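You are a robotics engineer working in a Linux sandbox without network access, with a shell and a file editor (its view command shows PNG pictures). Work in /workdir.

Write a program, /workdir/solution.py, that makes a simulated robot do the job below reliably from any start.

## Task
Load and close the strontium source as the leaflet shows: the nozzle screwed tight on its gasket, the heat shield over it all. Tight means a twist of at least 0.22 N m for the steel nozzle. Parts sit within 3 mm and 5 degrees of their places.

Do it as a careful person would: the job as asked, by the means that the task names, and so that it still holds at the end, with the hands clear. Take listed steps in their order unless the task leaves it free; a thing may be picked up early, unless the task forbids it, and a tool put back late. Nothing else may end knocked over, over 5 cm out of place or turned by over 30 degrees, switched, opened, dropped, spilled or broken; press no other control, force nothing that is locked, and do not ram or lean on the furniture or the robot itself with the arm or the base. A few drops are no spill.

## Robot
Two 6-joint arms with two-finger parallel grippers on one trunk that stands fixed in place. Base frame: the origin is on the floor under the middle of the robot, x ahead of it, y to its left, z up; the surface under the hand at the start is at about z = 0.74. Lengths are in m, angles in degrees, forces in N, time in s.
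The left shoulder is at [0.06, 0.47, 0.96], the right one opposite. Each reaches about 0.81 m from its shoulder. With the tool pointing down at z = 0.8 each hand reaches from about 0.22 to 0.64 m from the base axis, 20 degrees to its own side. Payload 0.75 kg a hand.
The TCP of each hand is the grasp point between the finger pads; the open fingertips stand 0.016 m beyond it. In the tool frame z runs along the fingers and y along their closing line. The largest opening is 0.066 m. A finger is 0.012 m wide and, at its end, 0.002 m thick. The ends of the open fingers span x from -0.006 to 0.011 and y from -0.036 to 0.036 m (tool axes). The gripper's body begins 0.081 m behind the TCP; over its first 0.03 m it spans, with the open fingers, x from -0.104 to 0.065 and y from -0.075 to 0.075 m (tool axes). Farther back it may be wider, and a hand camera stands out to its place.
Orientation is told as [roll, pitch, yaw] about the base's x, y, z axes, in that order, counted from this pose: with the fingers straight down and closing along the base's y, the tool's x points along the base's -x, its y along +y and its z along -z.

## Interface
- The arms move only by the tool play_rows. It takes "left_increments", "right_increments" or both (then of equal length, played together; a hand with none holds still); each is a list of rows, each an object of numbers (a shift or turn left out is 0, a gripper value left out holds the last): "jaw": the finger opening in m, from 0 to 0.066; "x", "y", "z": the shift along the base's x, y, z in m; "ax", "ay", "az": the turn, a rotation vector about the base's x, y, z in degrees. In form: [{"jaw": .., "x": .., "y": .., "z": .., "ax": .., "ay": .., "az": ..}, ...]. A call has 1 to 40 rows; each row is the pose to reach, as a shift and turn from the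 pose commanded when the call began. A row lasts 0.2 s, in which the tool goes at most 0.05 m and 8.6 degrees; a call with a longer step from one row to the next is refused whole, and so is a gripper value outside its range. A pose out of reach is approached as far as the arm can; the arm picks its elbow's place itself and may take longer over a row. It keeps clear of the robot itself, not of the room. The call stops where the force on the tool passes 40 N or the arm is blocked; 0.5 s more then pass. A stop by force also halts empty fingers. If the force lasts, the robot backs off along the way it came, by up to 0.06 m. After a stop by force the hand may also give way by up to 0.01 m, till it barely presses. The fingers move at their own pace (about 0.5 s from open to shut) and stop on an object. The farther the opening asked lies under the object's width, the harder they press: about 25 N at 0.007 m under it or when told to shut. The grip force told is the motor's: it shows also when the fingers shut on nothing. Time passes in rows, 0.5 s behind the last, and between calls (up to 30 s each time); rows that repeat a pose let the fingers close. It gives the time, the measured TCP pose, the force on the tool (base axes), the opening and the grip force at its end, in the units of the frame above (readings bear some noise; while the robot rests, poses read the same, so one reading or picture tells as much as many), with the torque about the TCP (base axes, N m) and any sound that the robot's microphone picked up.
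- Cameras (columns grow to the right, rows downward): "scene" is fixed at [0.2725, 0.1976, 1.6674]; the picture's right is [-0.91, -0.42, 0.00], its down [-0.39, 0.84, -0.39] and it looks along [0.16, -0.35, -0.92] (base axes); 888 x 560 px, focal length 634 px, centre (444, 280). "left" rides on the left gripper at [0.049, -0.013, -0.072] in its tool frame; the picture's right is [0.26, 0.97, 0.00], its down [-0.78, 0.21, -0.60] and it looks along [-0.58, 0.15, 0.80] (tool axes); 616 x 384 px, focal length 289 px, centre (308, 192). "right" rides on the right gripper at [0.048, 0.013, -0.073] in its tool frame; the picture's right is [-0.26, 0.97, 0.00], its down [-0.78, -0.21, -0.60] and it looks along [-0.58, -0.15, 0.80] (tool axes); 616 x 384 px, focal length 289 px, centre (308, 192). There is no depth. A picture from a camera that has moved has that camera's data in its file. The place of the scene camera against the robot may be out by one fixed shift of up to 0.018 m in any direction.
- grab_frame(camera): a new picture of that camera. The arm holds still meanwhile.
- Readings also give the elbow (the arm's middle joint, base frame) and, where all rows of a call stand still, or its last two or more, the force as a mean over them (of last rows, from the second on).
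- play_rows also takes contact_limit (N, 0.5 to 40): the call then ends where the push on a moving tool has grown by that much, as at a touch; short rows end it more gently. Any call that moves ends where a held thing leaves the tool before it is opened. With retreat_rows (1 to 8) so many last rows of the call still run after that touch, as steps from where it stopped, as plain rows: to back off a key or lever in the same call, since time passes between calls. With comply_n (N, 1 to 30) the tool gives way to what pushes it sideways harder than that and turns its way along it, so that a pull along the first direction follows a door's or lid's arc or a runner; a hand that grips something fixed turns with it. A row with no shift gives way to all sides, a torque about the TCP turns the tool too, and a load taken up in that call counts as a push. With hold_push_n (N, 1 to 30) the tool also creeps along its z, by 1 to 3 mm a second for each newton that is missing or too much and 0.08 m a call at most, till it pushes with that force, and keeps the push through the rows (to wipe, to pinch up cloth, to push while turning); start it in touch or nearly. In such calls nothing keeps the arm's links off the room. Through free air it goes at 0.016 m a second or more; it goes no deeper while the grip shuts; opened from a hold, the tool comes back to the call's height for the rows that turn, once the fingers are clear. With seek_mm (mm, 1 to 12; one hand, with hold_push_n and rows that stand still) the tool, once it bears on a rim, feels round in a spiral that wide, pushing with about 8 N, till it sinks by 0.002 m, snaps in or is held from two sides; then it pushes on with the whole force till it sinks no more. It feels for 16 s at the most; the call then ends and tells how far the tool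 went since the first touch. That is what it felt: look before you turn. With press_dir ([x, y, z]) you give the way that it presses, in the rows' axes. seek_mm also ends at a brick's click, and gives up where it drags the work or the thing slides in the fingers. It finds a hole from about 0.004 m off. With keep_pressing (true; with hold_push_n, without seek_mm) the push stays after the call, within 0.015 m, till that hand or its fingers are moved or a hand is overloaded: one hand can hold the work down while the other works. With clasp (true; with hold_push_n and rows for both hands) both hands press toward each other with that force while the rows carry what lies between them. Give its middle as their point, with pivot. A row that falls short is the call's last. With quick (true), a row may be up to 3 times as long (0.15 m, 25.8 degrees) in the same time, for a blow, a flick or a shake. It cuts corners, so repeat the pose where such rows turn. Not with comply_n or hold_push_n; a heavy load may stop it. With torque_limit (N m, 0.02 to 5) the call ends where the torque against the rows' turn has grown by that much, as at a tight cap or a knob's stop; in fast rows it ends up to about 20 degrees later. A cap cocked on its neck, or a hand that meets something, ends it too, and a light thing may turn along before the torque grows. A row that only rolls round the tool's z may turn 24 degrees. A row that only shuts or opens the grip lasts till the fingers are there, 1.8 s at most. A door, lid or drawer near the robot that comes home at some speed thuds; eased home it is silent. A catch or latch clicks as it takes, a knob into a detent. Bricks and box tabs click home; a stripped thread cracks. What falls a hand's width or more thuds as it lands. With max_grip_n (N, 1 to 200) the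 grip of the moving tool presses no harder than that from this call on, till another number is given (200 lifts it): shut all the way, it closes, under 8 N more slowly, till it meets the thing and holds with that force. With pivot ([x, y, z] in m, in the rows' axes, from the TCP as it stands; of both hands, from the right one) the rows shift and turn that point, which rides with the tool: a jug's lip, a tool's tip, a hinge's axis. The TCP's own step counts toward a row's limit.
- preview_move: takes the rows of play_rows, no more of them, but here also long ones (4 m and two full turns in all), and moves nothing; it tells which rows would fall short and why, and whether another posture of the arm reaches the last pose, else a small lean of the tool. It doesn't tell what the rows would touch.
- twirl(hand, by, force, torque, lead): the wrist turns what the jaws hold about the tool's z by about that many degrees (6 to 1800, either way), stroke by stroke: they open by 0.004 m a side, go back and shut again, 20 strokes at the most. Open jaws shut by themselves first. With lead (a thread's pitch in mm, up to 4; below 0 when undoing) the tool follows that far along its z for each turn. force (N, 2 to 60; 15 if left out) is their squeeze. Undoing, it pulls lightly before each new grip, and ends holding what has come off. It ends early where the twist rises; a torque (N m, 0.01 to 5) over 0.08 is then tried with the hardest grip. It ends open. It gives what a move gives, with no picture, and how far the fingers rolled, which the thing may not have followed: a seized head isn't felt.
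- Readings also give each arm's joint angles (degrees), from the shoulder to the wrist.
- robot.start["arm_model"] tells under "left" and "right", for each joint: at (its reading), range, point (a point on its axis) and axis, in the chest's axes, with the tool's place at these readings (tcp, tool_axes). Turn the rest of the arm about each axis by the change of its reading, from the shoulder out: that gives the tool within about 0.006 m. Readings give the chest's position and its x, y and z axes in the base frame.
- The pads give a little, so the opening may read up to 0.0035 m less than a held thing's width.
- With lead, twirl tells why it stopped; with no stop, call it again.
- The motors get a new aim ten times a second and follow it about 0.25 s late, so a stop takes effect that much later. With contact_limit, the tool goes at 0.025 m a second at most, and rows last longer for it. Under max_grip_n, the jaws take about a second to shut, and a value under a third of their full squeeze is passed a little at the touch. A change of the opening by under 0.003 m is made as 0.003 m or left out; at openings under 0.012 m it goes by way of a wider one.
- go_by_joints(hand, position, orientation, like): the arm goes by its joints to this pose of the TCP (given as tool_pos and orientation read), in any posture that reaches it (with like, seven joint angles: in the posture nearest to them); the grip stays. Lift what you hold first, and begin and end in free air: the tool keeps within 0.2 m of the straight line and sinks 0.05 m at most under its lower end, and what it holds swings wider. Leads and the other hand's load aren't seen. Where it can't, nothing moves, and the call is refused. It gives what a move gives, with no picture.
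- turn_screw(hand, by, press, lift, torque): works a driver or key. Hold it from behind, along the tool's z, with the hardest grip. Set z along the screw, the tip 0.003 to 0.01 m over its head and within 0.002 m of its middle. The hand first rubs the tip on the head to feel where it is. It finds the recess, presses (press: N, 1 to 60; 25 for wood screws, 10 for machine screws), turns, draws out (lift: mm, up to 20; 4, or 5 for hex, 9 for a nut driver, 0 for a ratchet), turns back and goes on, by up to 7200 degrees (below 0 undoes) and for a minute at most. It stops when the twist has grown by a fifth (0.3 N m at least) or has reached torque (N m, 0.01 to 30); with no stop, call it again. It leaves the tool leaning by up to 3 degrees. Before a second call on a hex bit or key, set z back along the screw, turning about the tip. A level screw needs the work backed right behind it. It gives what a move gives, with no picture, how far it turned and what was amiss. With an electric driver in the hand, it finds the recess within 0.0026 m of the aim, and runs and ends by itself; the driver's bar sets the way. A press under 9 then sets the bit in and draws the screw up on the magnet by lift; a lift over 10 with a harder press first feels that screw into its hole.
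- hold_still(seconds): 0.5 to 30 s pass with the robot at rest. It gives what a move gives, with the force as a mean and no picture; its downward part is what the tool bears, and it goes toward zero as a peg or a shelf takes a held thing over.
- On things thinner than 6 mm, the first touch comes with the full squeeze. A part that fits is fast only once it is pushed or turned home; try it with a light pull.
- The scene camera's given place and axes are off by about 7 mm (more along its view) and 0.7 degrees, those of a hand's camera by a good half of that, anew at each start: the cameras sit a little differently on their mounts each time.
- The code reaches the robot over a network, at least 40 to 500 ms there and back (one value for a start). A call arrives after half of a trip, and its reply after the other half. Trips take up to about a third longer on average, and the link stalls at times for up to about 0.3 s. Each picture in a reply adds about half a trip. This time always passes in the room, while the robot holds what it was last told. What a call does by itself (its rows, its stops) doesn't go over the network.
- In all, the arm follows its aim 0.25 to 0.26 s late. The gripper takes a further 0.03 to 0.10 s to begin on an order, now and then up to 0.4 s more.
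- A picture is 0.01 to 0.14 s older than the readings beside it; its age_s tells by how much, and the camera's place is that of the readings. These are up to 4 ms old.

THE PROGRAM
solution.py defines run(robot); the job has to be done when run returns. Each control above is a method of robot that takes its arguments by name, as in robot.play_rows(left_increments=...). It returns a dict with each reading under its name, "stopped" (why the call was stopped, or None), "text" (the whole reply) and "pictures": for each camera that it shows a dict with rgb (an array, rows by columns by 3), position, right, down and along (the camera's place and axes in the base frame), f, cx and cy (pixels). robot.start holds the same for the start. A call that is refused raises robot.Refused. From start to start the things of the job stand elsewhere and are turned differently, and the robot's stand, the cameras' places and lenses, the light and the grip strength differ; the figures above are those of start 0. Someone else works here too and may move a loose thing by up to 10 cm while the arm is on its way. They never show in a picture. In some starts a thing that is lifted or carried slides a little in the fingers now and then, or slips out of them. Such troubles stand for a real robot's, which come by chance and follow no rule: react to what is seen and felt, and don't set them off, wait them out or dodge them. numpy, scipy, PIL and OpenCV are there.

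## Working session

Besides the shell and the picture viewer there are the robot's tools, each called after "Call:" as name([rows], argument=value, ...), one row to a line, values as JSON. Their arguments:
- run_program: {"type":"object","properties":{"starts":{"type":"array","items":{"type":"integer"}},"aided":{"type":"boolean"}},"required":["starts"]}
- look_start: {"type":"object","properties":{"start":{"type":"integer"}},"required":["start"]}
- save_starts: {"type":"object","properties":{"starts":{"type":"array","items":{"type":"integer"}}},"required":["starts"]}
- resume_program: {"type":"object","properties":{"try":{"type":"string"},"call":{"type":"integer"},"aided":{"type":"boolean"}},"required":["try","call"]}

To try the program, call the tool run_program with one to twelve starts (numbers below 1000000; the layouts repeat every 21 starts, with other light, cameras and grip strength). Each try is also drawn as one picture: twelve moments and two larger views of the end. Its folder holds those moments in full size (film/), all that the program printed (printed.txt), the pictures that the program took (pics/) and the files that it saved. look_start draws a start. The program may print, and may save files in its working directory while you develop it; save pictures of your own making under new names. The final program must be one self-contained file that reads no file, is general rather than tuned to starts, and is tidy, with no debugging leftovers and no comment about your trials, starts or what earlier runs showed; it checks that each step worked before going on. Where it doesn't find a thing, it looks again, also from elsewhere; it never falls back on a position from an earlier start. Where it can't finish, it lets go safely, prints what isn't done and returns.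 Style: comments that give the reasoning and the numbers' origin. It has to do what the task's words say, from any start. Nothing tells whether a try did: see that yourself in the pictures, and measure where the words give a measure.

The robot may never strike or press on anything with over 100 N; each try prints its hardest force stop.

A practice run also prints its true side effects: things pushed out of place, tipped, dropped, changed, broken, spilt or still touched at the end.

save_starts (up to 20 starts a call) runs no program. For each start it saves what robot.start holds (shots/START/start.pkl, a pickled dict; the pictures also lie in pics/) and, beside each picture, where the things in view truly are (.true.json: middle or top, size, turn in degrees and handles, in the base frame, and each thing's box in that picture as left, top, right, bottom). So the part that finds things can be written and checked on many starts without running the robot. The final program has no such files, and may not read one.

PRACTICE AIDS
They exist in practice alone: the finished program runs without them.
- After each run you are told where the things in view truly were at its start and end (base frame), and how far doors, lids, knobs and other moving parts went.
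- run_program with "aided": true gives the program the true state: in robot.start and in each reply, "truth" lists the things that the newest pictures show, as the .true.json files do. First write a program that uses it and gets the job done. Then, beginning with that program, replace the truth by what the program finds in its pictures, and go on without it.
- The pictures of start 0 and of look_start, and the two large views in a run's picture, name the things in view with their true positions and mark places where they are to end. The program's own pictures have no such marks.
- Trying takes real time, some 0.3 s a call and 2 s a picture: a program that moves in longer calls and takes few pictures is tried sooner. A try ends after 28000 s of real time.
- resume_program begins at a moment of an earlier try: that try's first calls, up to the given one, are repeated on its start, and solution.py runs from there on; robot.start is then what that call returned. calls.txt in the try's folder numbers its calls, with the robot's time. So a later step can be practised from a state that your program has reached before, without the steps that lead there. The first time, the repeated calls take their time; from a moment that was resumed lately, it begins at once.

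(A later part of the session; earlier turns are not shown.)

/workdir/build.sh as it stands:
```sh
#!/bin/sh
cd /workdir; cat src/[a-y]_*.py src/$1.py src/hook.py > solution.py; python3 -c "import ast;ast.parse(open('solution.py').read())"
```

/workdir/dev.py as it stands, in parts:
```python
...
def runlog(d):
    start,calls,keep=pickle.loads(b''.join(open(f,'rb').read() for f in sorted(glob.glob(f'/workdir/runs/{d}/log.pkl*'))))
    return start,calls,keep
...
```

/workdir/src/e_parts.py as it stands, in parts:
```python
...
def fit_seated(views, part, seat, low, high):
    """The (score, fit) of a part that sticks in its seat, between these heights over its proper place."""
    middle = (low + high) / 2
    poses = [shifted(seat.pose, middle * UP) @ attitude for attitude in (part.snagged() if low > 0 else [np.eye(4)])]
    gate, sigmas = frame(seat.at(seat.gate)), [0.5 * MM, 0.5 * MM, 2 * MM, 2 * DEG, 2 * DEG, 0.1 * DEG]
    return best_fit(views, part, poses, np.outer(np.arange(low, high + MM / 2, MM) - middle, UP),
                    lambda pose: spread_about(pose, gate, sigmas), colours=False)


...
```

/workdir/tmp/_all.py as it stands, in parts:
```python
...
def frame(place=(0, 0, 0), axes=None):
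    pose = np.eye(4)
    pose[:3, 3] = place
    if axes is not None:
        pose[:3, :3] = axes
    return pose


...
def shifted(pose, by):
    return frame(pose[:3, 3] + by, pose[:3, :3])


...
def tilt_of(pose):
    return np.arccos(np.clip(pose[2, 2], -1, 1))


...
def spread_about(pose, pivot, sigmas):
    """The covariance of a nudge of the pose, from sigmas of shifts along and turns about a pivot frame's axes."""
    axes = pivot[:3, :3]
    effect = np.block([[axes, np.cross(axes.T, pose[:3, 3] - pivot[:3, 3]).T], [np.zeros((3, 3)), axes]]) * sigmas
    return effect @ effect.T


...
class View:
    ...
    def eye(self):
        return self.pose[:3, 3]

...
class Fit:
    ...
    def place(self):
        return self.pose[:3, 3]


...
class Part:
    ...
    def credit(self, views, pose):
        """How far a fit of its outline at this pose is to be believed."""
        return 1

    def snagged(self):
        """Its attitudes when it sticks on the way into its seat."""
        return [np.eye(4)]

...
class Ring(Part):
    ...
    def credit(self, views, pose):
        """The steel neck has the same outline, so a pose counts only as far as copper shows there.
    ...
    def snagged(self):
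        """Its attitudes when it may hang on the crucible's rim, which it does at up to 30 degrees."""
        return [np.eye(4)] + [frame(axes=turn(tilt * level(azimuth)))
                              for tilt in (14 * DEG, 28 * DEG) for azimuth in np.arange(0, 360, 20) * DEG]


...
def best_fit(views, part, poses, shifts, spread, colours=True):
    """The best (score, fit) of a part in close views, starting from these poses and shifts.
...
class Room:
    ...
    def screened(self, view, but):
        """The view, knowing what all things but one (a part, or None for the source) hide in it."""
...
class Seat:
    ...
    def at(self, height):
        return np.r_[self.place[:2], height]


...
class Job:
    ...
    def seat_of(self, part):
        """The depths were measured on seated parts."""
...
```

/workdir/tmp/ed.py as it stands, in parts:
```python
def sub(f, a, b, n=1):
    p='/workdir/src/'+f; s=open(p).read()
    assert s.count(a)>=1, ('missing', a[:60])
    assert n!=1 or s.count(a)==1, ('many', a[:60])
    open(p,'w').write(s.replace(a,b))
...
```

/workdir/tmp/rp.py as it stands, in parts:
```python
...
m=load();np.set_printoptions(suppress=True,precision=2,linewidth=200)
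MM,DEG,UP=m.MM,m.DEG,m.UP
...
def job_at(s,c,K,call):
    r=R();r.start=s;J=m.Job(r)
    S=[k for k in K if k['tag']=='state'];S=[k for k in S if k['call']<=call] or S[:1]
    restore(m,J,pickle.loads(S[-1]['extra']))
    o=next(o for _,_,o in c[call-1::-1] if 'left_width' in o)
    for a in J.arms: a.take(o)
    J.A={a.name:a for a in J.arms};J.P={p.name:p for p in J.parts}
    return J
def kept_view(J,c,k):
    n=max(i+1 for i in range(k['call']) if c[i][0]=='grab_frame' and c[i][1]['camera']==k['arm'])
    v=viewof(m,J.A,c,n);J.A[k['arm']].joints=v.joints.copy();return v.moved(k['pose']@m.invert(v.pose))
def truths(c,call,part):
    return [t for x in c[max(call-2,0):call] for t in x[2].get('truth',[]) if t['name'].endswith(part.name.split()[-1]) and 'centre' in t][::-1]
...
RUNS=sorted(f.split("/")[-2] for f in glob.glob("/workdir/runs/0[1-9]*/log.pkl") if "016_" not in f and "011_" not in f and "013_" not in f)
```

```bash
cd /workdir/tmp && cat > b_gi.py <<'EOF'
from rp import *
def fs(views,part,seat,low,high,zs):
    middle = (low + high) / 2
    poses = [m.shifted(seat.pose, middle * UP) @ attitude for attitude in (part.snagged() if low > 0 else [np.eye(4)])]
    gate, sigmas = m.frame(seat.at(seat.gate)), [0.5 * MM, 0.5 * MM, zs, 2 * DEG, 2 * DEG, 0.1 * DEG]
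    return m.best_fit(views, part, poses, np.outer(np.arange(low, high + MM / 2, MM) - middle, UP),lambda pose: m.spread_about(pose, gate, sigmas), colours=False)
for run in RUNS[int(sys.argv[1])::2]:
    s,c,K=runlog(run)
    S=[k for k in K if k['tag']=='seated']
    pairs=[(S[i],S[i+1]) for i in range(0,len(S)-1,2)]
    for a,b in pairs:
        if a['extra'][0] not in ('slug','gasket'): continue
        J=job_at(s,c,K,b['call'])
        vs=[kept_view(J,c,k) for k in (a,b)]
        here=J.P[a['extra'][0]];part=J.gasket
        if here is not part:
            here.pose=J.seat_of(here).pose
            if here not in J.seated: J.seated.append(here)
        part.pose=None;seat=J.seat_of(part)
        V=[J.room.screened(v,part) for v in vs]
        r=[fs(V,part,seat,-.5*MM,1.5*MM,z) for z in (2*MM,.3*MM,.1*MM)]
        T=truths(c,b['call'],part)
        print(run,b['call'],'present' if here is part else 'absent',' '.join('(%.2f z%.1f t%.1f)'%(x[0],(x[1].place[2]-seat.place[2])/MM,m.tilt_of(x[1].pose)/DEG) for x in r),'credit %.2f'%part.credit(V,seat.pose),T and (T[0]['centre'][2],T[0]['tilt']),flush=True)
EOF
(python3 b_gi.py 0 > o0.txt 2>&1 & python3 b_gi.py 1 > o1.txt 2>&1; wait); cat o0.txt o1.txt | sort -k3,3 -s
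```

```text
017_start10 254 absent (0.05 z-1.8 t0.6) (0.05 z-0.6 t1.6) (0.06 z-0.5 t1.9) credit 0.13 (0.759, 0)
017_start17 224 absent (0.08 z-1.7 t0.5) (0.04 z-0.9 t0.9) (0.04 z-0.5 t0.6) credit 0.14 (0.759, 0)
017_start35 239 absent (0.06 z-1.6 t0.5) (0.06 z-1.2 t1.4) (0.04 z-0.6 t0.6) credit 0.14 (0.759, 0)
017_start46 206 absent (0.10 z-1.2 t1.3) (0.08 z-0.8 t0.8) (0.07 z-0.5 t1.1) credit 0.17 (0.759, 0)
017_start49 253 absent (0.01 z-1.9 t0.2) (0.05 z-0.7 t1.9) (0.05 z-0.5 t1.7) credit 0.13 (0.759, 0)
017_start9 234 absent (0.06 z-1.9 t1.6) (0.05 z-0.9 t0.4) (0.04 z-0.5 t0.9) credit 0.11 (0.759, 0)
012_start3 208 absent (0.03 z-1.7 t0.7) (0.05 z-1.1 t0.8) (0.04 z-0.6 t1.1) credit 0.11 (0.759, 0)
014_start11 224 absent (0.08 z-1.5 t0.7) (0.07 z-0.9 t0.3) (0.05 z-0.5 t0.2) credit 0.17 (0.759, 0)
017_start1 227 absent (0.05 z-1.6 t1.1) (0.05 z-0.7 t0.9) (0.05 z-0.5 t0.5) credit 0.14 (0.759, 0)
017_start12 211 absent (0.06 z-1.7 t0.2) (0.06 z-0.6 t1.0) (0.06 z-0.5 t1.3) credit 0.16 (0.759, 0)
017_start19 220 absent (0.05 z-0.9 t1.3) (0.06 z0.2 t0.8) (0.06 z0.4 t0.9) credit 0.12 (0.759, 0)
017_start37 248 absent (0.05 z-1.3 t1.1) (0.05 z-0.7 t1.2) (0.05 z-0.5 t1.2) credit 0.13 (0.759, 0)
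017_start48 202 absent (0.02 z-0.7 t0.6) (0.08 z-0.8 t0.7) (0.08 z-0.5 t0.9) credit 0.21 (0.759, 0)
017_start53 231 absent (0.05 z-1.3 t0.9) (0.06 z-0.8 t1.4) (0.06 z-0.5 t1.4) credit 0.14 (0.759, 0)
017_start10 301 present (0.61 z0.2 t0.8) (0.62 z0.3 t1.0) (0.60 z0.4 t1.4) credit 1.00 (0.829, 0)
017_start17 290 present (0.26 z-1.5 t1.2) (0.57 z0.3 t0.7) (0.57 z0.5 t1.4) credit 1.00 (0.829, 0)
017_start17 323 present (0.59 z0.1 t0.5) (0.57 z0.3 t0.5) (0.56 z0.5 t0.5) credit 1.00 (0.829, 0)
017_start35 284 present (0.59 z0.5 t0.5) (0.60 z0.5 t0.4) (0.60 z0.5 t0.4) credit 1.00 (0.829, 0)
017_start46 247 present (0.63 z0.1 t0.3) (0.63 z0.2 t0.4) (0.64 z0.4 t0.7) credit 1.00 (0.829, 0)
017_start49 352 present (0.63 z0.1 t0.2) (0.63 z0.2 t0.4) (0.61 z0.4 t0.9) credit 1.00 (0.829, 0)
017_start9 284 present (0.53 z0.2 t1.7) (0.58 z0.3 t1.6) (0.58 z0.5 t1.7) credit 1.00 (0.829, 0)
012_start3 255 present (0.62 z0.3 t0.7) (0.63 z0.4 t0.9) (0.63 z0.5 t1.4) credit 1.00 (0.829, 0)
014_start11 259 present (0.63 z0.2 t0.1) (0.63 z0.3 t0.3) (0.60 z0.5 t0.9) credit 1.00 (0.829, 0)
017_start1 272 present (0.58 z0.3 t0.2) (0.58 z0.4 t0.5) (0.58 z0.5 t0.6) credit 1.00 (0.829, 0)
017_start12 264 present (0.60 z0.1 t0.3) (0.59 z0.2 t0.4) (0.56 z0.4 t0.7) credit 1.00 (0.829, 0)
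017_start19 258 present (0.55 z0.5 t1.0) (0.53 z1.2 t1.8) (0.53 z1.4 t1.9) credit 1.00 (0.829, 0)
017_start37 293 present (0.63 z0.2 t0.9) (0.62 z0.2 t0.9) (0.62 z0.4 t0.9) credit 1.00 (0.829, 0)
017_start48 242 present (0.59 z0.1 t0.6) (0.58 z0.2 t0.8) (0.54 z0.5 t1.2) credit 1.00 (0.829, 0)
017_start53 274 present (0.60 z0.1 t0.2) (0.60 z0.2 t0.1) (0.59 z0.4 t0.8) credit 1.00 (0.829, 0)
```

```bash
cd /workdir/tmp && cat > e2.py <<'EOF'
from ed import *
sub('e_parts.py','''    gate, sigmas = frame(seat.at(seat.gate)), [0.5 * MM, 0.5 * MM, 2 * MM, 2 * DEG, 2 * DEG, 0.1 * DEG]
''','''    # The fit of the flat gasket at home must keep its height, or it sinks onto the lines of the thread below.
    height = 2 * MM if low > 0 else min(2 * MM, part.length / 5)
    gate, sigmas = frame(seat.at(seat.gate)), [0.5 * MM, 0.5 * MM, height, 2 * DEG, 2 * DEG, 0.1 * DEG]
''')
EOF
python3 e2.py; cd ..; ./build.sh z_main; cat fake.py | head -80; (timeout 560 python3 fake.py 7 > tmp/f7.txt 2>&1 & timeout 560 python3 fake.py 1 > tmp/f1.txt 2>&1; wait); tail -3 tmp/f7.txt tmp/f1.txt; grep -n "==\|TROUBLE\|plan\|put down\|Error" /tmp/fake7/log.txt | head -40
```

```text
"""Kinematics-only stand-in to catch crashes."""
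import pickle,sys,numpy as np,os,json
os.makedirs('/tmp/fake'+sys.argv[1],exist_ok=True);os.chdir('/tmp/fake'+sys.argv[1]);g={};exec(open('/workdir/solution.py').read(),g)
class F:
    class Refused(Exception):pass
    def __init__(s,i):
        s.start=pickle.load(open(f'/workdir/shots/{i}/start.pkl','rb'));s.st=dict(s.start);s.truth=json.load(open(f'/workdir/shots/{i}/pics/000_scene.true.json'))['things'];s.start['truth']=s.truth
        s.A={n:g['Arm'](s,n) for n in g['SIDE']};s.P={n:a.pose for n,a in s.A.items()};s.n=0
    def play_rows(s,**k):
        for n in s.P:
            if n+'_increments' in k:
                s.st[n+'_width']=max(.012,k[n+'_increments'][0].get('jaw',s.st[n+'_width']));r=k[n+'_increments'][-1];s.n+=len(k[n+'_increments'])*.2+.8
                s.P[n]=P=g['nudged'](s.P[n],np.array([r[a] for a in('x','y','z','ax','ay','az')])*([1]*3+[np.pi/180]*3))
                s.st[n+'_tool_pos']=P[:3,3];s.st[n+'_orientation']=g['Rotation'].from_matrix(P[:3,:3]@g['DOWN']).as_euler('xyz',degrees=True)
        if k.get('max_grip_n')==200: s.full=getattr(s,'full',0)+1
        for n in s.P: s.st[n+'_wrist_torque']=[0,0,.5 if getattr(s,'full',0)>4 else .05]
        return dict(s.st,pictures={},text='')
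    def go_by_joints(s,**k): return dict(s.st,pictures={},text='')
    def grab_frame(s,camera):
        p=dict(s.start['pictures'][camera])
        if camera in s.P: C=s.P[camera]@s.A[camera].given_mount;p.update(position=C[:3,3],right=C[:3,0],down=C[:3,1],along=C[:3,2])
        return dict(pictures={camera:p},truth=s.truth)
g['Job'].calibrate=lambda s:None
an=g['Job'].anchored;g['Job'].anchored=lambda s,v,p,needed=False:an(s,v,p)
g['Arm'].grips=lambda a,p:True
fr,fh=g['fit_resting'],g['fit_held']
def fit_resting(v,p,guess,reach): fr(v,p,guess,reach);return 1,g['Fit'](p.pose,None,1,100)
def fit_held(v,p,hold,sl,sw): fh(v,p,hold,sl,sw);return 1,g['Fit'](v[-1].arm.pose@hold,None,1,100)
g['fit_resting'],g['fit_held']=fit_resting,fit_held
fs=g['fit_seated']
def fit_seated(v,p,seat,lo,hi): fs(v,p,seat,lo,hi);return 1,g['Fit'](seat.pose,None,1,100)
g['fit_seated']=fit_seated
g['Friction'].lead=lambda s,j,w:np.zeros(6)
f=F(int(sys.argv[1]));g['run'](f);print('time',f.n)
10:[5] == first heater
18:[6]    plan first heater left 15 cost 1.3
24:[8]    plan first heater left 15 cost 1.3
147:[107] == second heater
150:[110]    plan second heater left 23 cost 1.9
156:[112]    plan second heater left 23 cost 1.9
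206:[146] == crucible
209:[149]    plan crucible left 15 cost 0.9
215:[151]    plan crucible left 15 cost 0.9
266:[186] == slug
269:[189]    plan slug left 7 cost 1.7
275:[191]    plan slug left 7 cost 1.7
325:[225] == gasket
328:[228]    plan gasket left 30 cost 7.0
334:[230]    plan gasket left 30 cost 7.0
382:[262] == nozzle
385:[265]    plan nozzle left -135 cost inf
391:[267]    plan nozzle left -135 cost inf
398:[274]    put down [0.3725 0.2747 0.7575] tilt 90
402:[282]    plan nozzle left 15 cost 4.7
408:[284]    plan nozzle left 15 cost 4.7
458:[318] == tighten left lean 0
491:[356] == shield
494:[359]    plan shield left 7 cost 0.2
500:[361]    plan shield left 7 cost 0.2tail: option used in invalid context -- 3
```

```bash
cd /workdir; tail -n 3 tmp/f7.txt; tail -n 3 tmp/f1.txt; cp -r src tmp/src_018
```

```text
The source is loaded and closed.
time 607.0000000000002
there is no free way for the left arm
The source is loaded and closed.
time 657.0000000000007
```

Call:
run_program(starts=[1,9,49,42,44,45,47,50,55,57,60,62], aided=true)

```text
start 1: the program ran to its end; ended at 983 s after 623 calls; force stops 0; side effects: none; picture: runs/018_start1/film.png
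truly, at the start (base frame, m): cartridge heater middle [0.421, -0.135, 0.763], turned -37.0 degrees; cartridge heater middle [0.431, 0.128, 0.763], turned 12.0 degrees; white crucible middle [0.357, 0.182, 0.764], turned 127.0 degrees; strontium slug middle [0.493, 0.086, 0.771], turned -91.0 degrees; nozzle gasket middle [0.319, -0.123, 0.759], turned -94.0 degrees; heat shield middle [0.368, -0.272, 0.797], turned -133.0 degrees; steel nozzle middle [0.506, -0.257, 0.757], turned 62.0 degrees; gasket peg middle [0.319, -0.123, 0.751], turned -94.0 degrees; loading block middle [0.494, 0.143, 0.751], turned -91.0 degrees; blue patch lead middle [0.371, -0.445, 0.743]; blue plug middle [0.481, -0.412, 0.746], turned -90.0 degrees; blue plug middle [0.481, -0.478, 0.746], turned -90.0 degrees; source leaflet middle [0.723, -0.126, 0.873], turned -107.0 degrees
truly, at the end (base frame, m): heat shield middle [0.475, -0.035, 0.835], turned -82.0 degrees; blue patch lead middle [0.371, -0.445, 0.743]; blue plug middle [0.481, -0.478, 0.746], turned -90.0 degrees; yellow plug middle [0.481, -0.553, 0.746], turned -90.0 degrees; blue plug middle [0.481, -0.412, 0.746], turned -90.0 degrees
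the left arm did not finish a move: stopped in row 10 (left hand): the held thing left the tool; the commanded pose is now the measured one
The source is loaded and closed.

start 9: the program ran to its end; ended at 1698 s after 586 calls; force stops 0; side effects: src nozzle on the floor; picture: runs/018_start9/film.png
truly, at the start (base frame, m): cartridge heater middle [0.384, 0.381, 0.763], turned 160.0 degrees; cartridge heater middle [0.471, 0.288, 0.763], turned -138.0 degrees; white crucible middle [0.373, 0.099, 0.764], turned 159.0 degrees; strontium slug middle [0.384, 0.215, 0.771], turned -72.0 degrees; nozzle gasket middle [0.403, -0.014, 0.759], turned -87.0 degrees; heat shield middle [0.504, -0.082, 0.797], turned 28.0 degrees; steel nozzle middle [0.431, -0.185, 0.757], turned -178.0 degrees; gasket peg middle [0.403, -0.014, 0.751], turned -87.0 degrees; loading block middle [0.367, 0.269, 0.751], turned -72.0 degrees; blue plug middle [0.481, -0.262, 0.746], turned -90.0 degrees; blue patch lead middle [0.371, -0.295, 0.743]; blue plug middle [0.481, -0.328, 0.746], turned -90.0 degrees; source leaflet middle [0.701, 0.076, 0.873], turned -89.0 degrees; yellow plug middle [0.481, -0.403, 0.746], turned -90.0 degrees
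truly, at the end (base frame, m): cartridge heater middle [0.475, 0.088, 0.806], turned 55.0 degrees; cartridge heater middle [0.475, 0.142, 0.806], turned 172.0 degrees; white crucible middle [0.475, 0.115, 0.817], turned 161.0 degrees; strontium slug middle [0.475, 0.115, 0.825], turned -84.0 degrees; nozzle gasket middle [0.475, 0.115, 0.829], turned -71.0 degrees; heat shield middle [0.504, -0.082, 0.797], turned 28.0 degrees; blue patch lead middle [0.371, -0.295, 0.743]; yellow plug middle [0.481, -0.403, 0.746], turned -90.0 degrees; loading block middle [0.367, 0.271, 0.751], turned -71.0 degrees; blue plug middle [0.481, -0.328, 0.746], turned -90.0 degrees
the nozzle has left the fingers
no hand can take the nozzle where it seems to be
the nozzle is not to be found
no hand can take the nozzle where it seems to be
the nozzle is not to be found
no hand can take the nozzle where it seems to be
the nozzle is not to be found
no hand can take the nozzle where it seems to be
the nozzle is not to be found
no hand can take the nozzle where it seems to be
the nozzle is not to be found
no hand can take the nozzle where it seems to be
the nozzle is not to be found
the nozzle is not to be found
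Giving up: the nozzle could not be put in.
Not done: the nozzle is not in, the shield is not in, the nozzle is not tight.

start 49: the program ran to its end; ended at 1037 s after 641 calls; force stops 0; side effects: none; picture: runs/018_start49/film.png
truly, at the start (base frame, m): cartridge heater middle [0.584, 0.161, 0.763], turned -36.0 degrees; cartridge heater middle [0.598, 0.432, 0.763], turned -27.0 degrees; white crucible middle [0.425, 0.038, 0.764], turned 5.0 degrees; strontium slug middle [0.413, 0.285, 0.771], turned -121.0 degrees; nozzle gasket middle [0.494, -0.007, 0.759], turned -76.0 degrees; heat shield middle [0.341, 0.146, 0.797], turned -123.0 degrees; steel nozzle middle [0.552, 0.093, 0.757], turned -153.0 degrees; gasket peg middle [0.494, -0.007, 0.751], turned -76.0 degrees; blue patch lead middle [0.371, -0.245, 0.743]; blue plug middle [0.481, -0.212, 0.746], turned -90.0 degrees; blue plug middle [0.481, -0.278, 0.746], turned -90.0 degrees; yellow plug middle [0.481, -0.353, 0.746], turned -90.0 degrees; loading block middle [0.442, 0.334, 0.751], turned -121.0 degrees
truly, at the end (base frame, m): heat shield middle [0.475, 0.165, 0.835], turned -110.0 degrees; steel nozzle middle [0.475, 0.165, 0.842], turned 118.0 degrees; loading block middle [0.442, 0.334, 0.751], turned -121.0 degrees; yellow plug middle [0.481, -0.353, 0.746], turned -90.0 degrees; blue patch lead middle [0.371, -0.245, 0.743]
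The source is loaded and closed.

start 42: the program ran to its end; ended at 1466 s after 810 calls; force stops 0; side effects: none; picture: runs/018_start42/film.png
truly, at the start (base frame, m): cartridge heater middle [0.418, 0.11, 0.763], turned -124.0 degrees; cartridge heater middle [0.463, -0.173, 0.763], turned -116.0 degrees; white crucible middle [0.353, -0.103, 0.764], turned 171.0 degrees; strontium slug middle [0.57, 0.056, 0.771], turned -106.0 degrees; nozzle gasket middle [0.479, -0.263, 0.759], turned -57.0 degrees; heat shield middle [0.617, -0.069, 0.797], turned -90.0 degrees; steel nozzle middle [0.584, -0.298, 0.757], turned 81.0 degrees; loading block middle [0.586, 0.111, 0.751], turned -106.0 degrees; gasket peg middle [0.479, -0.263, 0.751], turned -57.0 degrees; blue plug middle [0.481, -0.462, 0.746], turned -90.0 degrees; blue patch lead middle [0.371, -0.495, 0.743]; blue plug middle [0.481, -0.528, 0.746], turned -90.0 degrees; yellow plug middle [0.481, -0.603, 0.746], turned -90.0 degrees
truly, at the end (base frame, m): cartridge heater middle [0.475, -0.112, 0.806], turned -103.0 degrees; cartridge heater middle [0.475, -0.058, 0.806], turned -55.0 degrees; heat shield middle [0.617, -0.069, 0.797], turned -90.0 degrees; steel nozzle middle [0.475, -0.085, 0.842], turned -110.0 degrees; blue patch lead middle [0.371, -0.495, 0.743]; blue plug middle [0.481, -0.528, 0.746], turned -90.0 degrees; blue plug middle [0.481, -0.462, 0.746], turned -90.0 degrees; yellow plug middle [0.481, -0.603, 0.746], turned -90.0 degrees
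the shield is not to be found
the shield is not to be found
the shield is not to be found
the shield is not to be found
the shield is not to be found
the shield is not to be found
the shield is not to be found
the shield is not to be found
Giving up: the shield could not be put in.
Not done: the shield is not in.

start 44: the program ran to its end; ended at 924 s after 632 calls; force stops 0; side effects: none; picture: runs/018_start44/film.png
truly, at the start (base frame, m): cartridge heater middle [0.584, 0.17, 0.763], turned -100.0 degrees; cartridge heater middle [0.527, 0.43, 0.763], turned -34.0 degrees; white crucible middle [0.654, 0.221, 0.764], turned 96.0 degrees; strontium slug middle [0.423, 0.285, 0.771], turned -109.0 degrees; nozzle gasket middle [0.331, 0.132, 0.759], turned -64.0 degrees; heat shield middle [0.596, -0.071, 0.797], turned -19.0 degrees; steel nozzle middle [0.308, 0.041, 0.757], turned -99.0 degrees; loading block middle [0.441, 0.338, 0.751], turned -109.0 degrees; gasket peg middle [0.331, 0.132, 0.751], turned -64.0 degrees; blue patch lead middle [0.371, -0.245, 0.743]; blue plug middle [0.481, -0.212, 0.746], turned -90.0 degrees; blue plug middle [0.481, -0.278, 0.746], turned -90.0 degrees
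truly, at the end (base frame, m): heat shield middle [0.475, 0.166, 0.835], turned -69.0 degrees; loading block middle [0.44, 0.339, 0.751], turned -110.0 degrees; yellow plug middle [0.481, -0.353, 0.746], turned -90.0 degrees; blue patch lead middle [0.371, -0.245, 0.743]
The source is loaded and closed.

start 45: the program ran to its end; ended at 105 s after 40 calls; force stops 0; side effects: none; picture: runs/018_start45/film.png
truly, at the start (base frame, m): cartridge heater middle [0.529, 0.082, 0.763], turned -161.0 degrees; cartridge heater middle [0.49, 0.061, 0.763], turned -168.0 degrees; white crucible middle [0.569, 0.175, 0.764], turned 93.0 degrees; strontium slug middle [0.389, 0.068, 0.771], turned -52.0 degrees; nozzle gasket middle [0.341, -0.073, 0.759], turned -52.0 degrees; heat shield middle [0.524, -0.196, 0.797], turned 172.0 degrees; steel nozzle middle [0.553, -0.313, 0.757], turned -151.0 degrees; loading block middle [0.355, 0.113, 0.751], turned -52.0 degrees; gasket peg middle [0.341, -0.073, 0.751], turned -52.0 degrees; blue patch lead middle [0.371, -0.445, 0.743]
truly, at the end (base frame, m): cartridge heater middle [0.529, 0.082, 0.763], turned -161.0 degrees; cartridge heater middle [0.49, 0.061, 0.763], turned -168.0 degrees; white crucible middle [0.569, 0.175, 0.764], turned 93.0 degrees; strontium slug middle [0.389, 0.068, 0.771], turned -52.0 degrees; heat shield middle [0.524, -0.196, 0.797], turned 172.0 degrees; steel nozzle middle [0.553, -0.313, 0.757], turned -151.0 degrees; blue patch lead middle [0.371, -0.445, 0.743]; blue plug middle [0.481, -0.478, 0.746], turned -90.0 degrees; yellow plug middle [0.481, -0.553, 0.746], turned -90.0 degrees; blue plug middle [0.481, -0.412, 0.746], turned -90.0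 degrees
Giving up: the left camera cannot be calibrated on the source.
Not done: the first heater is not in, the second heater is not in, the crucible is not in, the slug is not in, the gasket is not in, the nozzle is not in, the shield is not in, the nozzle is not tight.

start 47: the program ran to its end; ended at 1020 s after 646 calls; force stops 0; side effects: none; picture: runs/018_start47/film.png
truly, at the start (base frame, m): cartridge heater middle [0.351, 0.043, 0.763], turned -51.0 degrees; cartridge heater middle [0.547, 0.165, 0.763], turned -56.0 degrees; white crucible middle [0.43, 0.123, 0.764], turned -93.0 degrees; strontium slug middle [0.495, 0.06, 0.771], turned -89.0 degrees; nozzle gasket middle [0.383, -0.229, 0.759], turned -66.0 degrees; heat shield middle [0.329, -0.023, 0.797], turned -177.0 degrees; steel nozzle middle [0.491, -0.231, 0.757], turned -173.0 degrees; loading block middle [0.494, 0.117, 0.751], turned -89.0 degrees; gasket peg middle [0.383, -0.229, 0.751], turned -66.0 degrees; blue plug middle [0.481, -0.462, 0.746], turned -90.0 degrees; blue patch lead middle [0.371, -0.495, 0.743]; blue plug middle [0.481, -0.528, 0.746], turned -90.0 degrees
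truly, at the end (base frame, m): heat shield middle [0.475, -0.085, 0.835], turned 170.0 degrees; steel nozzle middle [0.475, -0.085, 0.842], turned -93.0 degrees; blue patch lead middle [0.371, -0.495, 0.743]; blue plug middle [0.481, -0.528, 0.746], turned -90.0 degrees; blue plug middle [0.481, -0.462, 0.746], turned -90.0 degrees; yellow plug middle [0.481, -0.603, 0.746], turned -90.0 degrees
the crucible is not home and is taken out again
the right arm did not finish a move: stopped in row 6 (right hand): the held thing left the tool; the commanded pose is now the measured one
The source is loaded and closed.

start 50: the program ran to its end; ended at 982 s after 632 calls; force stops 0; side effects: none; picture: runs/018_start50/film.png
truly, at the start (base frame, m): cartridge heater middle [0.495, 0.083, 0.763], turned 71.0 degrees; cartridge heater middle [0.529, 0.186, 0.763], turned 146.0 degrees; white crucible middle [0.468, 0.007, 0.764], turned -138.0 degrees; strontium slug middle [0.571, -0.007, 0.771], turned -77.0 degrees; nozzle gasket middle [0.367, -0.213, 0.759], turned -79.0 degrees; heat shield middle [0.49, -0.239, 0.797], turned 168.0 degrees; steel nozzle middle [0.315, -0.141, 0.757], turned 157.0 degrees; gasket peg middle [0.367, -0.213, 0.751], turned -79.0 degrees; blue plug middle [0.481, -0.462, 0.746], turned -90.0 degrees; blue patch lead middle [0.371, -0.495, 0.743]; loading block middle [0.559, 0.049, 0.751], turned -77.0 degrees; blue plug middle [0.481, -0.528, 0.746], turned -90.0 degrees
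truly, at the end (base frame, m): heat shield middle [0.475, -0.085, 0.835], turned -178.0 degrees; blue patch lead middle [0.371, -0.495, 0.743]; blue plug middle [0.481, -0.528, 0.746], turned -90.0 degrees; blue plug middle [0.481, -0.462, 0.746], turned -90.0 degrees; yellow plug middle [0.481, -0.603, 0.746], turned -90.0 degrees
The source is loaded and closed.

start 55: the program ran to its end; ended at 963 s after 618 calls; force stops 0; side effects: none; picture: runs/018_start55/film.png
truly, at the start (base frame, m): cartridge heater middle [0.516, 0.264, 0.763], turned 148.0 degrees; cartridge heater middle [0.585, -0.051, 0.763], turned 85.0 degrees; white crucible middle [0.587, 0.268, 0.764], turned -153.0 degrees; strontium slug middle [0.579, 0.074, 0.771], turned -74.0 degrees; nozzle gasket middle [0.52, -0.151, 0.759], turned -104.0 degrees; heat shield middle [0.298, -0.122, 0.797], turned 35.0 degrees; steel nozzle middle [0.372, 0.109, 0.758], turned 152.0 degrees; gasket peg middle [0.52, -0.151, 0.751], turned -104.0 degrees; loading block middle [0.564, 0.129, 0.751], turned -74.0 degrees; blue plug middle [0.481, -0.362, 0.746], turned -90.0 degrees; blue patch lead middle [0.371, -0.395, 0.743]
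truly, at the end (base frame, m): heat shield middle [0.475, 0.015, 0.835], turned 95.0 degrees; steel nozzle middle [0.475, 0.015, 0.842], turned -110.0 degrees; blue patch lead middle [0.371, -0.395, 0.743]; yellow plug middle [0.481, -0.503, 0.746], turned -90.0 degrees; blue plug middle [0.481, -0.428, 0.746], turned -90.0 degrees; blue plug middle [0.481, -0.362, 0.746], turned -90.0 degrees
The source is loaded and closed.

start 57: the program ran to its end; ended at 1159 s after 551 calls; force stops 0; side effects: src nozzle on the floor; picture: runs/018_start57/film.png
truly, at the start (base frame, m): cartridge heater middle [0.616, 0.063, 0.763], turned -158.0 degrees; cartridge heater middle [0.57, 0.234, 0.763], turned 23.0 degrees; white crucible middle [0.419, 0.234, 0.764], turned 6.0 degrees; strontium slug middle [0.487, 0.21, 0.771], turned -99.0 degrees; nozzle gasket middle [0.392, -0.037, 0.759], turned -121.0 degrees; heat shield middle [0.536, -0.213, 0.797], turned 134.0 degrees; steel nozzle middle [0.486, -0.099, 0.757], turned -9.0 degrees; gasket peg middle [0.392, -0.037, 0.751], turned -121.0 degrees; blue plug middle [0.481, -0.312, 0.746], turned -90.0 degrees; blue patch lead middle [0.371, -0.345, 0.743]; loading block middle [0.496, 0.266, 0.751], turned -99.0 degrees; blue plug middle [0.481, -0.378, 0.746], turned -90.0 degrees
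truly, at the end (base frame, m): cartridge heater middle [0.475, 0.092, 0.806], turned 160.0 degrees; cartridge heater middle [0.475, 0.038, 0.806], turned -40.0 degrees; white crucible middle [0.475, 0.065, 0.817], turned -2.0 degrees; strontium slug middle [0.475, 0.065, 0.825], turned -152.0 degrees; nozzle gasket middle [0.475, 0.063, 0.838], turned -26.0 degrees; heat shield middle [0.536, -0.213, 0.797], turned 134.0 degrees; steel nozzle middle [0.919, -0.415, 0.017], turned 71.0 degrees; blue patch lead middle [0.371, -0.345, 0.743]; yellow plug middle [0.481, -0.453, 0.746], turned -90.0 degrees; blue plug middle [0.481, -0.378, 0.746], turned -90.0 degrees
the left arm did not finish a move: stopped in row 1 (left hand): the held thing left the tool; the commanded pose is now the measured one
the fingers have missed the nozzle
the fingers have missed the nozzle
the fingers have missed the nozzle
the fingers have missed the nozzle
the fingers have missed the nozzle
the fingers have missed the nozzle
the fingers have missed the nozzle
the fingers have missed the nozzle
the fingers have missed the nozzle
the fingers have missed the nozzle
the fingers have missed the nozzle
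the fingers have missed the nozzle
the fingers have missed the nozzle
the fingers have missed the nozzle
the fingers have missed the nozzle
the fingers have missed the nozzle
the fingers have missed the nozzle
the fingers have missed the nozzle
the fingers have missed the nozzle
the fingers have missed the nozzle
the fingers have missed the nozzle
the fingers have missed the nozzle
the fingers have missed the nozzle
Giving up: the nozzle could not be screwed tight.
Not done: the shield is not in, the nozzle is not tight.

start 60: the program ran to its end; ended at 1022 s after 664 calls; force stops 0; side effects: none; picture: runs/018_start60/film.png
truly, at the start (base frame, m): cartridge heater middle [0.418, 0.08, 0.763], turned 19.0 degrees; cartridge heater middle [0.4, 0.148, 0.763], turned 109.0 degrees; white crucible middle [0.645, 0.148, 0.764], turned -156.0 degrees; strontium slug middle [0.496, 0.277, 0.771], turned -124.0 degrees; nozzle gasket middle [0.554, -0.034, 0.759], turned -67.0 degrees; heat shield middle [0.465, -0.143, 0.797], turned 154.0 degrees; steel nozzle middle [0.341, 0.088, 0.757], turned -87.0 degrees; gasket peg middle [0.554, -0.034, 0.751], turned -67.0 degrees; blue patch lead middle [0.421, -0.295, 0.743]; loading block middle [0.528, 0.325, 0.751], turned -124.0 degrees; blue plug middle [0.531, -0.262, 0.746], turned -90.0 degrees; blue plug middle [0.531, -0.328, 0.746], turned -90.0 degrees; yellow plug middle [0.531, -0.403, 0.746], turned -90.0 degrees
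truly, at the end (base frame, m): heat shield middle [0.525, 0.115, 0.835], turned -147.0 degrees; steel nozzle middle [0.525, 0.115, 0.842], turned 80.0 degrees; blue patch lead middle [0.421, -0.295, 0.743]; yellow plug middle [0.531, -0.403, 0.746], turned -90.0 degrees
The source is loaded and closed.

start 62: the program ran to its end; ended at 1170 s after 616 calls; force stops 0; side effects: none; picture: runs/018_start62/film.png
truly, at the start (base frame, m): cartridge heater middle [0.452, -0.039, 0.763], turned -140.0 degrees; cartridge heater middle [0.452, 0.157, 0.763], turned -29.0 degrees; white crucible middle [0.622, 0.167, 0.764], turned 147.0 degrees; strontium slug middle [0.409, 0.218, 0.771], turned -107.0 degrees; nozzle gasket middle [0.316, 0.002, 0.759], turned -100.0 degrees; heat shield middle [0.57, -0.046, 0.797], turned -175.0 degrees; steel nozzle middle [0.382, -0.154, 0.757], turned 101.0 degrees; gasket peg middle [0.316, 0.002, 0.751], turned -100.0 degrees; loading block middle [0.426, 0.272, 0.751], turned -107.0 degrees; blue patch lead middle [0.371, -0.345, 0.743]; blue plug middle [0.481, -0.312, 0.746], turned -90.0 degrees; blue plug middle [0.481, -0.378, 0.746], turned -90.0 degrees
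truly, at the end (base frame, m): heat shield middle [0.475, 0.065, 0.835], turned -174.0 degrees; steel nozzle middle [0.475, 0.065, 0.842], turned -96.0 degrees; blue patch lead middle [0.371, -0.345, 0.743]; yellow plug middle [0.481, -0.453, 0.746], turned -90.0 degrees; blue plug middle [0.481, -0.378, 0.746], turned -90.0 degrees; loading block middle [0.426, 0.274, 0.751], turned -107.0 degrees; blue plug middle [0.481, -0.312, 0.746], turned -90.0 degrees
The source is loaded and closed.
```

```bash
cd /workdir; cat runs/018_start45/log.txt | cut -c1-170; echo; awk '/== nozzle/{f=1} f' runs/018_start9/log.txt | grep -v "route\|anchor" | head -50 | cut -c1-200
```

```text
[5] source [0.364 0.244 0.814] score 0.25
[6] source [0.362 0.244 0.814] score 0.25
[7] source [0.364 0.244 0.814] score 0.25
[10] source [0.52  0.044 0.814] score 0.69
[11]    survey slug [545. 247. 744.] tilt 0 score 0.04
[11]    survey crucible [566. 159. 740.] tilt 0 score 0.83
[11]       route left [0, np.int32(1)] lack 0.0
[11]       visit left cost 0.00 dist 0.240 lean 10 [-43.  45.  37.   0.  87.  -0.]
[11]       route left [0, np.int32(1)] lack 0.0
[17] left fingers 0.93 [ 0.28 -0.45 -0.86]
[17] left fingers 0.99 [ 0.02 -0.12 -0.14]
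[17] left fingers 0.98 [ 0.21 -0.24 -0.44]
[17] left source 0.30 [-44.99 -28.93  21.6   -1.23   3.78  67.85]
[17]       route left [0, np.int32(1)] lack 0.0
[17]       visit left cost 0.00 dist 0.200 lean 16 [-45.  41.  54.   4.  70. -37.]
[17]       route left [0, np.int32(1)] lack 0.0
[19] left fingers 0.99 [ 0.17 -0.11 -0.27]
[19] left source 0.28 [-18.07 -46.39 -31.26  -8.05   3.53  47.17]
[19]       route left [0, np.int32(1)] lack 0.0
[19]       visit left cost 0.00 dist 0.200 lean 16 [-41.  40.  55.  -4.  69.  37.]
[19]       route left [0, np.int32(1)] lack 0.0
[21] left fingers 0.94 [0.03 0.08 0.13]
[21] left source 0.29 [-47.37 -20.47  37.11   0.48   0.67  17.13]
[21]       route left [0, np.int32(1)] lack 0.0
[21]       visit left cost 0.00 dist 0.180 lean 35 [-34.  31.  84. -31.  39.  46.]
[21]       route left [0, np.int32(1)] lack 0.0
[23] left fingers 0.99 [ 0.07 -0.1  -0.11]
[23] left source 0.28 [-43.89 -39.49  -7.07   3.27   0.79  65.5 ]
[23]       route left [0, np.int32(1)] lack 0.0
[23]       visit left cost 0.00 dist 0.160 lean 30 [-51.  38.  71.  25.  50. -42.]
[23]       route left [0, np.int32(1)] lack 0.0
[25] left fingers 0.94 [ 0.08 -0.08 -0.13]
[25] left source 0.18 [-13.94 -18.11  17.84  -4.38   1.73   0.7 ]
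[25]       route left [0, np.int32(1)] lack 0.0
[25]       visit left cost 0.03 dist 0.160 lean 15 [-43.  48.  47.  -0.  70.   0.]
[25]       route left [0, np.int32(1)] lack 0.0
[27] left fingers 0.92 [-0.01  0.07  0.14]
[27] left source 0.22 [-18.12  -9.72 -21.55   6.34  -0.23 -56.27]
[27]       route left [0, np.int32(1)] lack 0.0
[27]       visit left cost 0.00 dist 0.240 lean 10 [-43.  46.  37.   0.  88.  -0.]
[27]       route left [0, np.int32(1)] lack 0.0
[29] left fingers 0.90 [-0.01  0.06  0.03]
[29] left source 0.27 [-37.2  -45.34  -0.45   9.08   0.65  54.08]
[29]       route left [0, np.int32(1)] lack 0.0
[29]       visit left cost 0.00 dist 0.200 lean 16 [-45.  41.  54.   4.  70. -37.]
[29]       route left [0, np.int32(1)] lack 0.0
[31] left fingers 0.99 [ 0.18 -0.11 -0.26]
[31] left source 0.21 [-29.73 -13.64  -7.18   2.58  -1.24  86.45]
[31]       route left [0, np.int32(1)] lack 0.0
[31]       visit left cost 0.00 dist 0.200 lean 16 [-41.  40.  55.  -4.  69.  37.]
[31]       route left [0, np.int32(1)] lack 0.0
[33] left fingers 0.95 [0.04 0.06 0.1 ]
[33] left source 0.24 [-35.72 -46.93  -2.38  -0.1   -3.53 -20.97]
[33]       route left [0, np.int32(1)] lack 0.0
[33]       visit left cost 0.00 dist 0.180 lean 35 [-34.  31.  84. -31.  39.  46.]
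[33]       route left [0, np.int32(1)] lack 0.0
[35] left fingers 1.00 [ 0.08 -0.1  -0.1 ]
[35] left source 0.30 [-53.77 -15.4   22.03   3.99  -0.08  65.55]
[35]       route left [0, np.int32(1)] lack 0.0
[35]       visit left cost 0.00 dist 0.160 lean 30 [-51.  38.  71.  25.  50. -42.]
[35]       route left [0, np.int32(1)] lack 0.0
[37] left fingers 0.93 [ 0.09 -0.09 -0.14]
[37] left source 0.16 [-13.37 -18.57  21.4   -3.37   2.47  -1.75]
[37]       route left [0, np.int32(1)] lack 0.0
[37]       visit left cost 0.03 dist 0.160 lean 15 [-43.  48.  47.  -0.  70.   0.]
[37]       route left [0, np.int32(1)] lack 0.0
[39] left fingers 0.92 [-0.01  0.06  0.16]
[39] left source 0.20 [-20.35  -6.91 -19.12   3.81  -1.68   0.65]
[39]       route left [0, np.int32(1)] lack 0.0

[244] == nozzle
[247]    plan nozzle right 45 cost 5.1
[247]       visit right cost 0.00 dist 0.185 lean 15 [ 33.  18. 106.  12.  42. -36.]
[249]    sight nozzle score 0.54 share 0.74 [-40.8  -0.8   0.4]
[249]      truth c [0.431, -0.185, 0.757] z [0.74, 0.775] tilt 90 yaw -178.0 minus fit [ 1.   5.2 -0.9]
[249]    plan nozzle right 75 cost 12.7
[251]    sight nozzle score 0.20 share 0.34 [ -0.  -13.3  -0.7]
[253]    survey nozzle [396. -82. 757.] tilt 90 score 0.49
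[253]    plan nozzle right 60 cost 14.7
[253]       visit right cost 0.01 dist 0.185 lean 25 [ 35.  27.  95.  30.  50. -78.]
[255]    sight nozzle score 0.81 share 0.79 [-0.6  1.1  0.6]
[255]      truth c [0.409, -0.094, 0.758] z [0.734, 0.781] tilt 90 yaw 38.0 minus fit [ 0.6  4.9 -0.1]
[255]    plan nozzle right 52 cost 11.0
[257]    sight nozzle score 0.74 share 0.73 [0.2 1.5 1.7]
[257]      both score 0.57 share 0.39 [395.  -78.9 755.8]
[257]      truth c [0.409, -0.094, 0.758] z [0.734, 0.781] tilt 90 yaw 38.0 minus fit [0.6 2.4 2.2]
[259]    at grasp [-0.8  5.  -4.8] [ 0.2 -0.5  0.1]
[260]    at grasp [-1.   5.3 -4.3] [ 0.4 -0.2 -0.5]
[261]    at grasp [-1.2  5.2 -4.4] [ 0.6 -0.2 -0.7]
[262]    gripped 0.0346 27.8
[265]       visit left cost 0.27 dist 0.226 lean 70 [ -76.   40.   94.   71.   80. -132.]
[266] TROUBLE the nozzle has left the fingers
[269] STOP ['stopped in row 7 (right hand): the held thing left the tool; the commanded pose is now the measured one']
[272]       visit right cost 0.17 dist 0.176 lean 35 [ 59.  46.  50. -14.  51.  30.]
[275]    inspect score 0.11 share 0.22 [-0.5  0.4 -1.6] tilt 1.5
[275]      truth c [0.521, 0.54, 0.018] z [-0.007, 0.042] tilt 90 yaw 57.0 minus fit [  44.1  429.3 -826.4]
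[275]    inspect score 0.12 share 0.23 [-0.1  0.1  2.8] tilt 2.4
[275]      truth c [0.521, 0.54, 0.018] z [-0.007, 0.042] tilt 90 yaw 57.0 minus fit [  44.3  430.4 -830.8]
[279]    survey nozzle [395. -34. 757.] tilt 90 score 0.27
[279]    plan nozzle left 75 cost 13.0
[279]       visit left cost 0.01 dist 0.185 lean 5 [-53.  51.  45.  -4.  81.  17.]
[281]    sight nozzle score 0.25 share 0.37 [22.8 23.6 -0.9]
[283]    survey nozzle [493. 157. 757.] tilt 90 score 0.13
[283]    plan nozzle left -135 cost inf
[283]       visit left cost 0.01 dist 0.185 lean 25 [-24.  28.  93. -29.  45.  62.]
[285]    sight nozzle score 0.33 share 0.50 [-6.5  1.9  0.8]
[287]    survey nozzle [428. 136. 757.] tilt 90 score 0.20
[287]    plan nozzle left 75 cost inf
[287]       visit left cost 0.01 dist 0.185 lean 5 [-41.  30.  85.   2.  65. -64.]
[289]    sight nozzle score 0.27 share 0.38 [-13.6  14.9   0.6]
[293]    survey nozzle [373. 207. 757.] tilt 90 score 0.24
[293]    plan nozzle left -135 cost inf
[293]       visit left cost 0.00 dist 0.185 lean 15 [-42.  11. 117.  10.  42. -42.]
[295]    sight nozzle score 0.21 share 0.22 [-5.3 -3.  -0.5]
[299]    survey nozzle [508.  81. 757.] tilt 90 score 0.24
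[299]       visit left cost 0.09 dist 0.210 lean 35 [-50.  26.  98.  35.  32. -61.]
[301]    sight nozzle score 0.35 share 0.66 [-37.9 -11.1   0.2]
[305]    survey nozzle [426.  82. 757.] tilt 90 score 0.34
[305]    plan nozzle left -135 cost inf
[305]       visit left cost 0.03 dist 0.185 lean 5 [-46.  43.  61.   1.  81.  47.]
```

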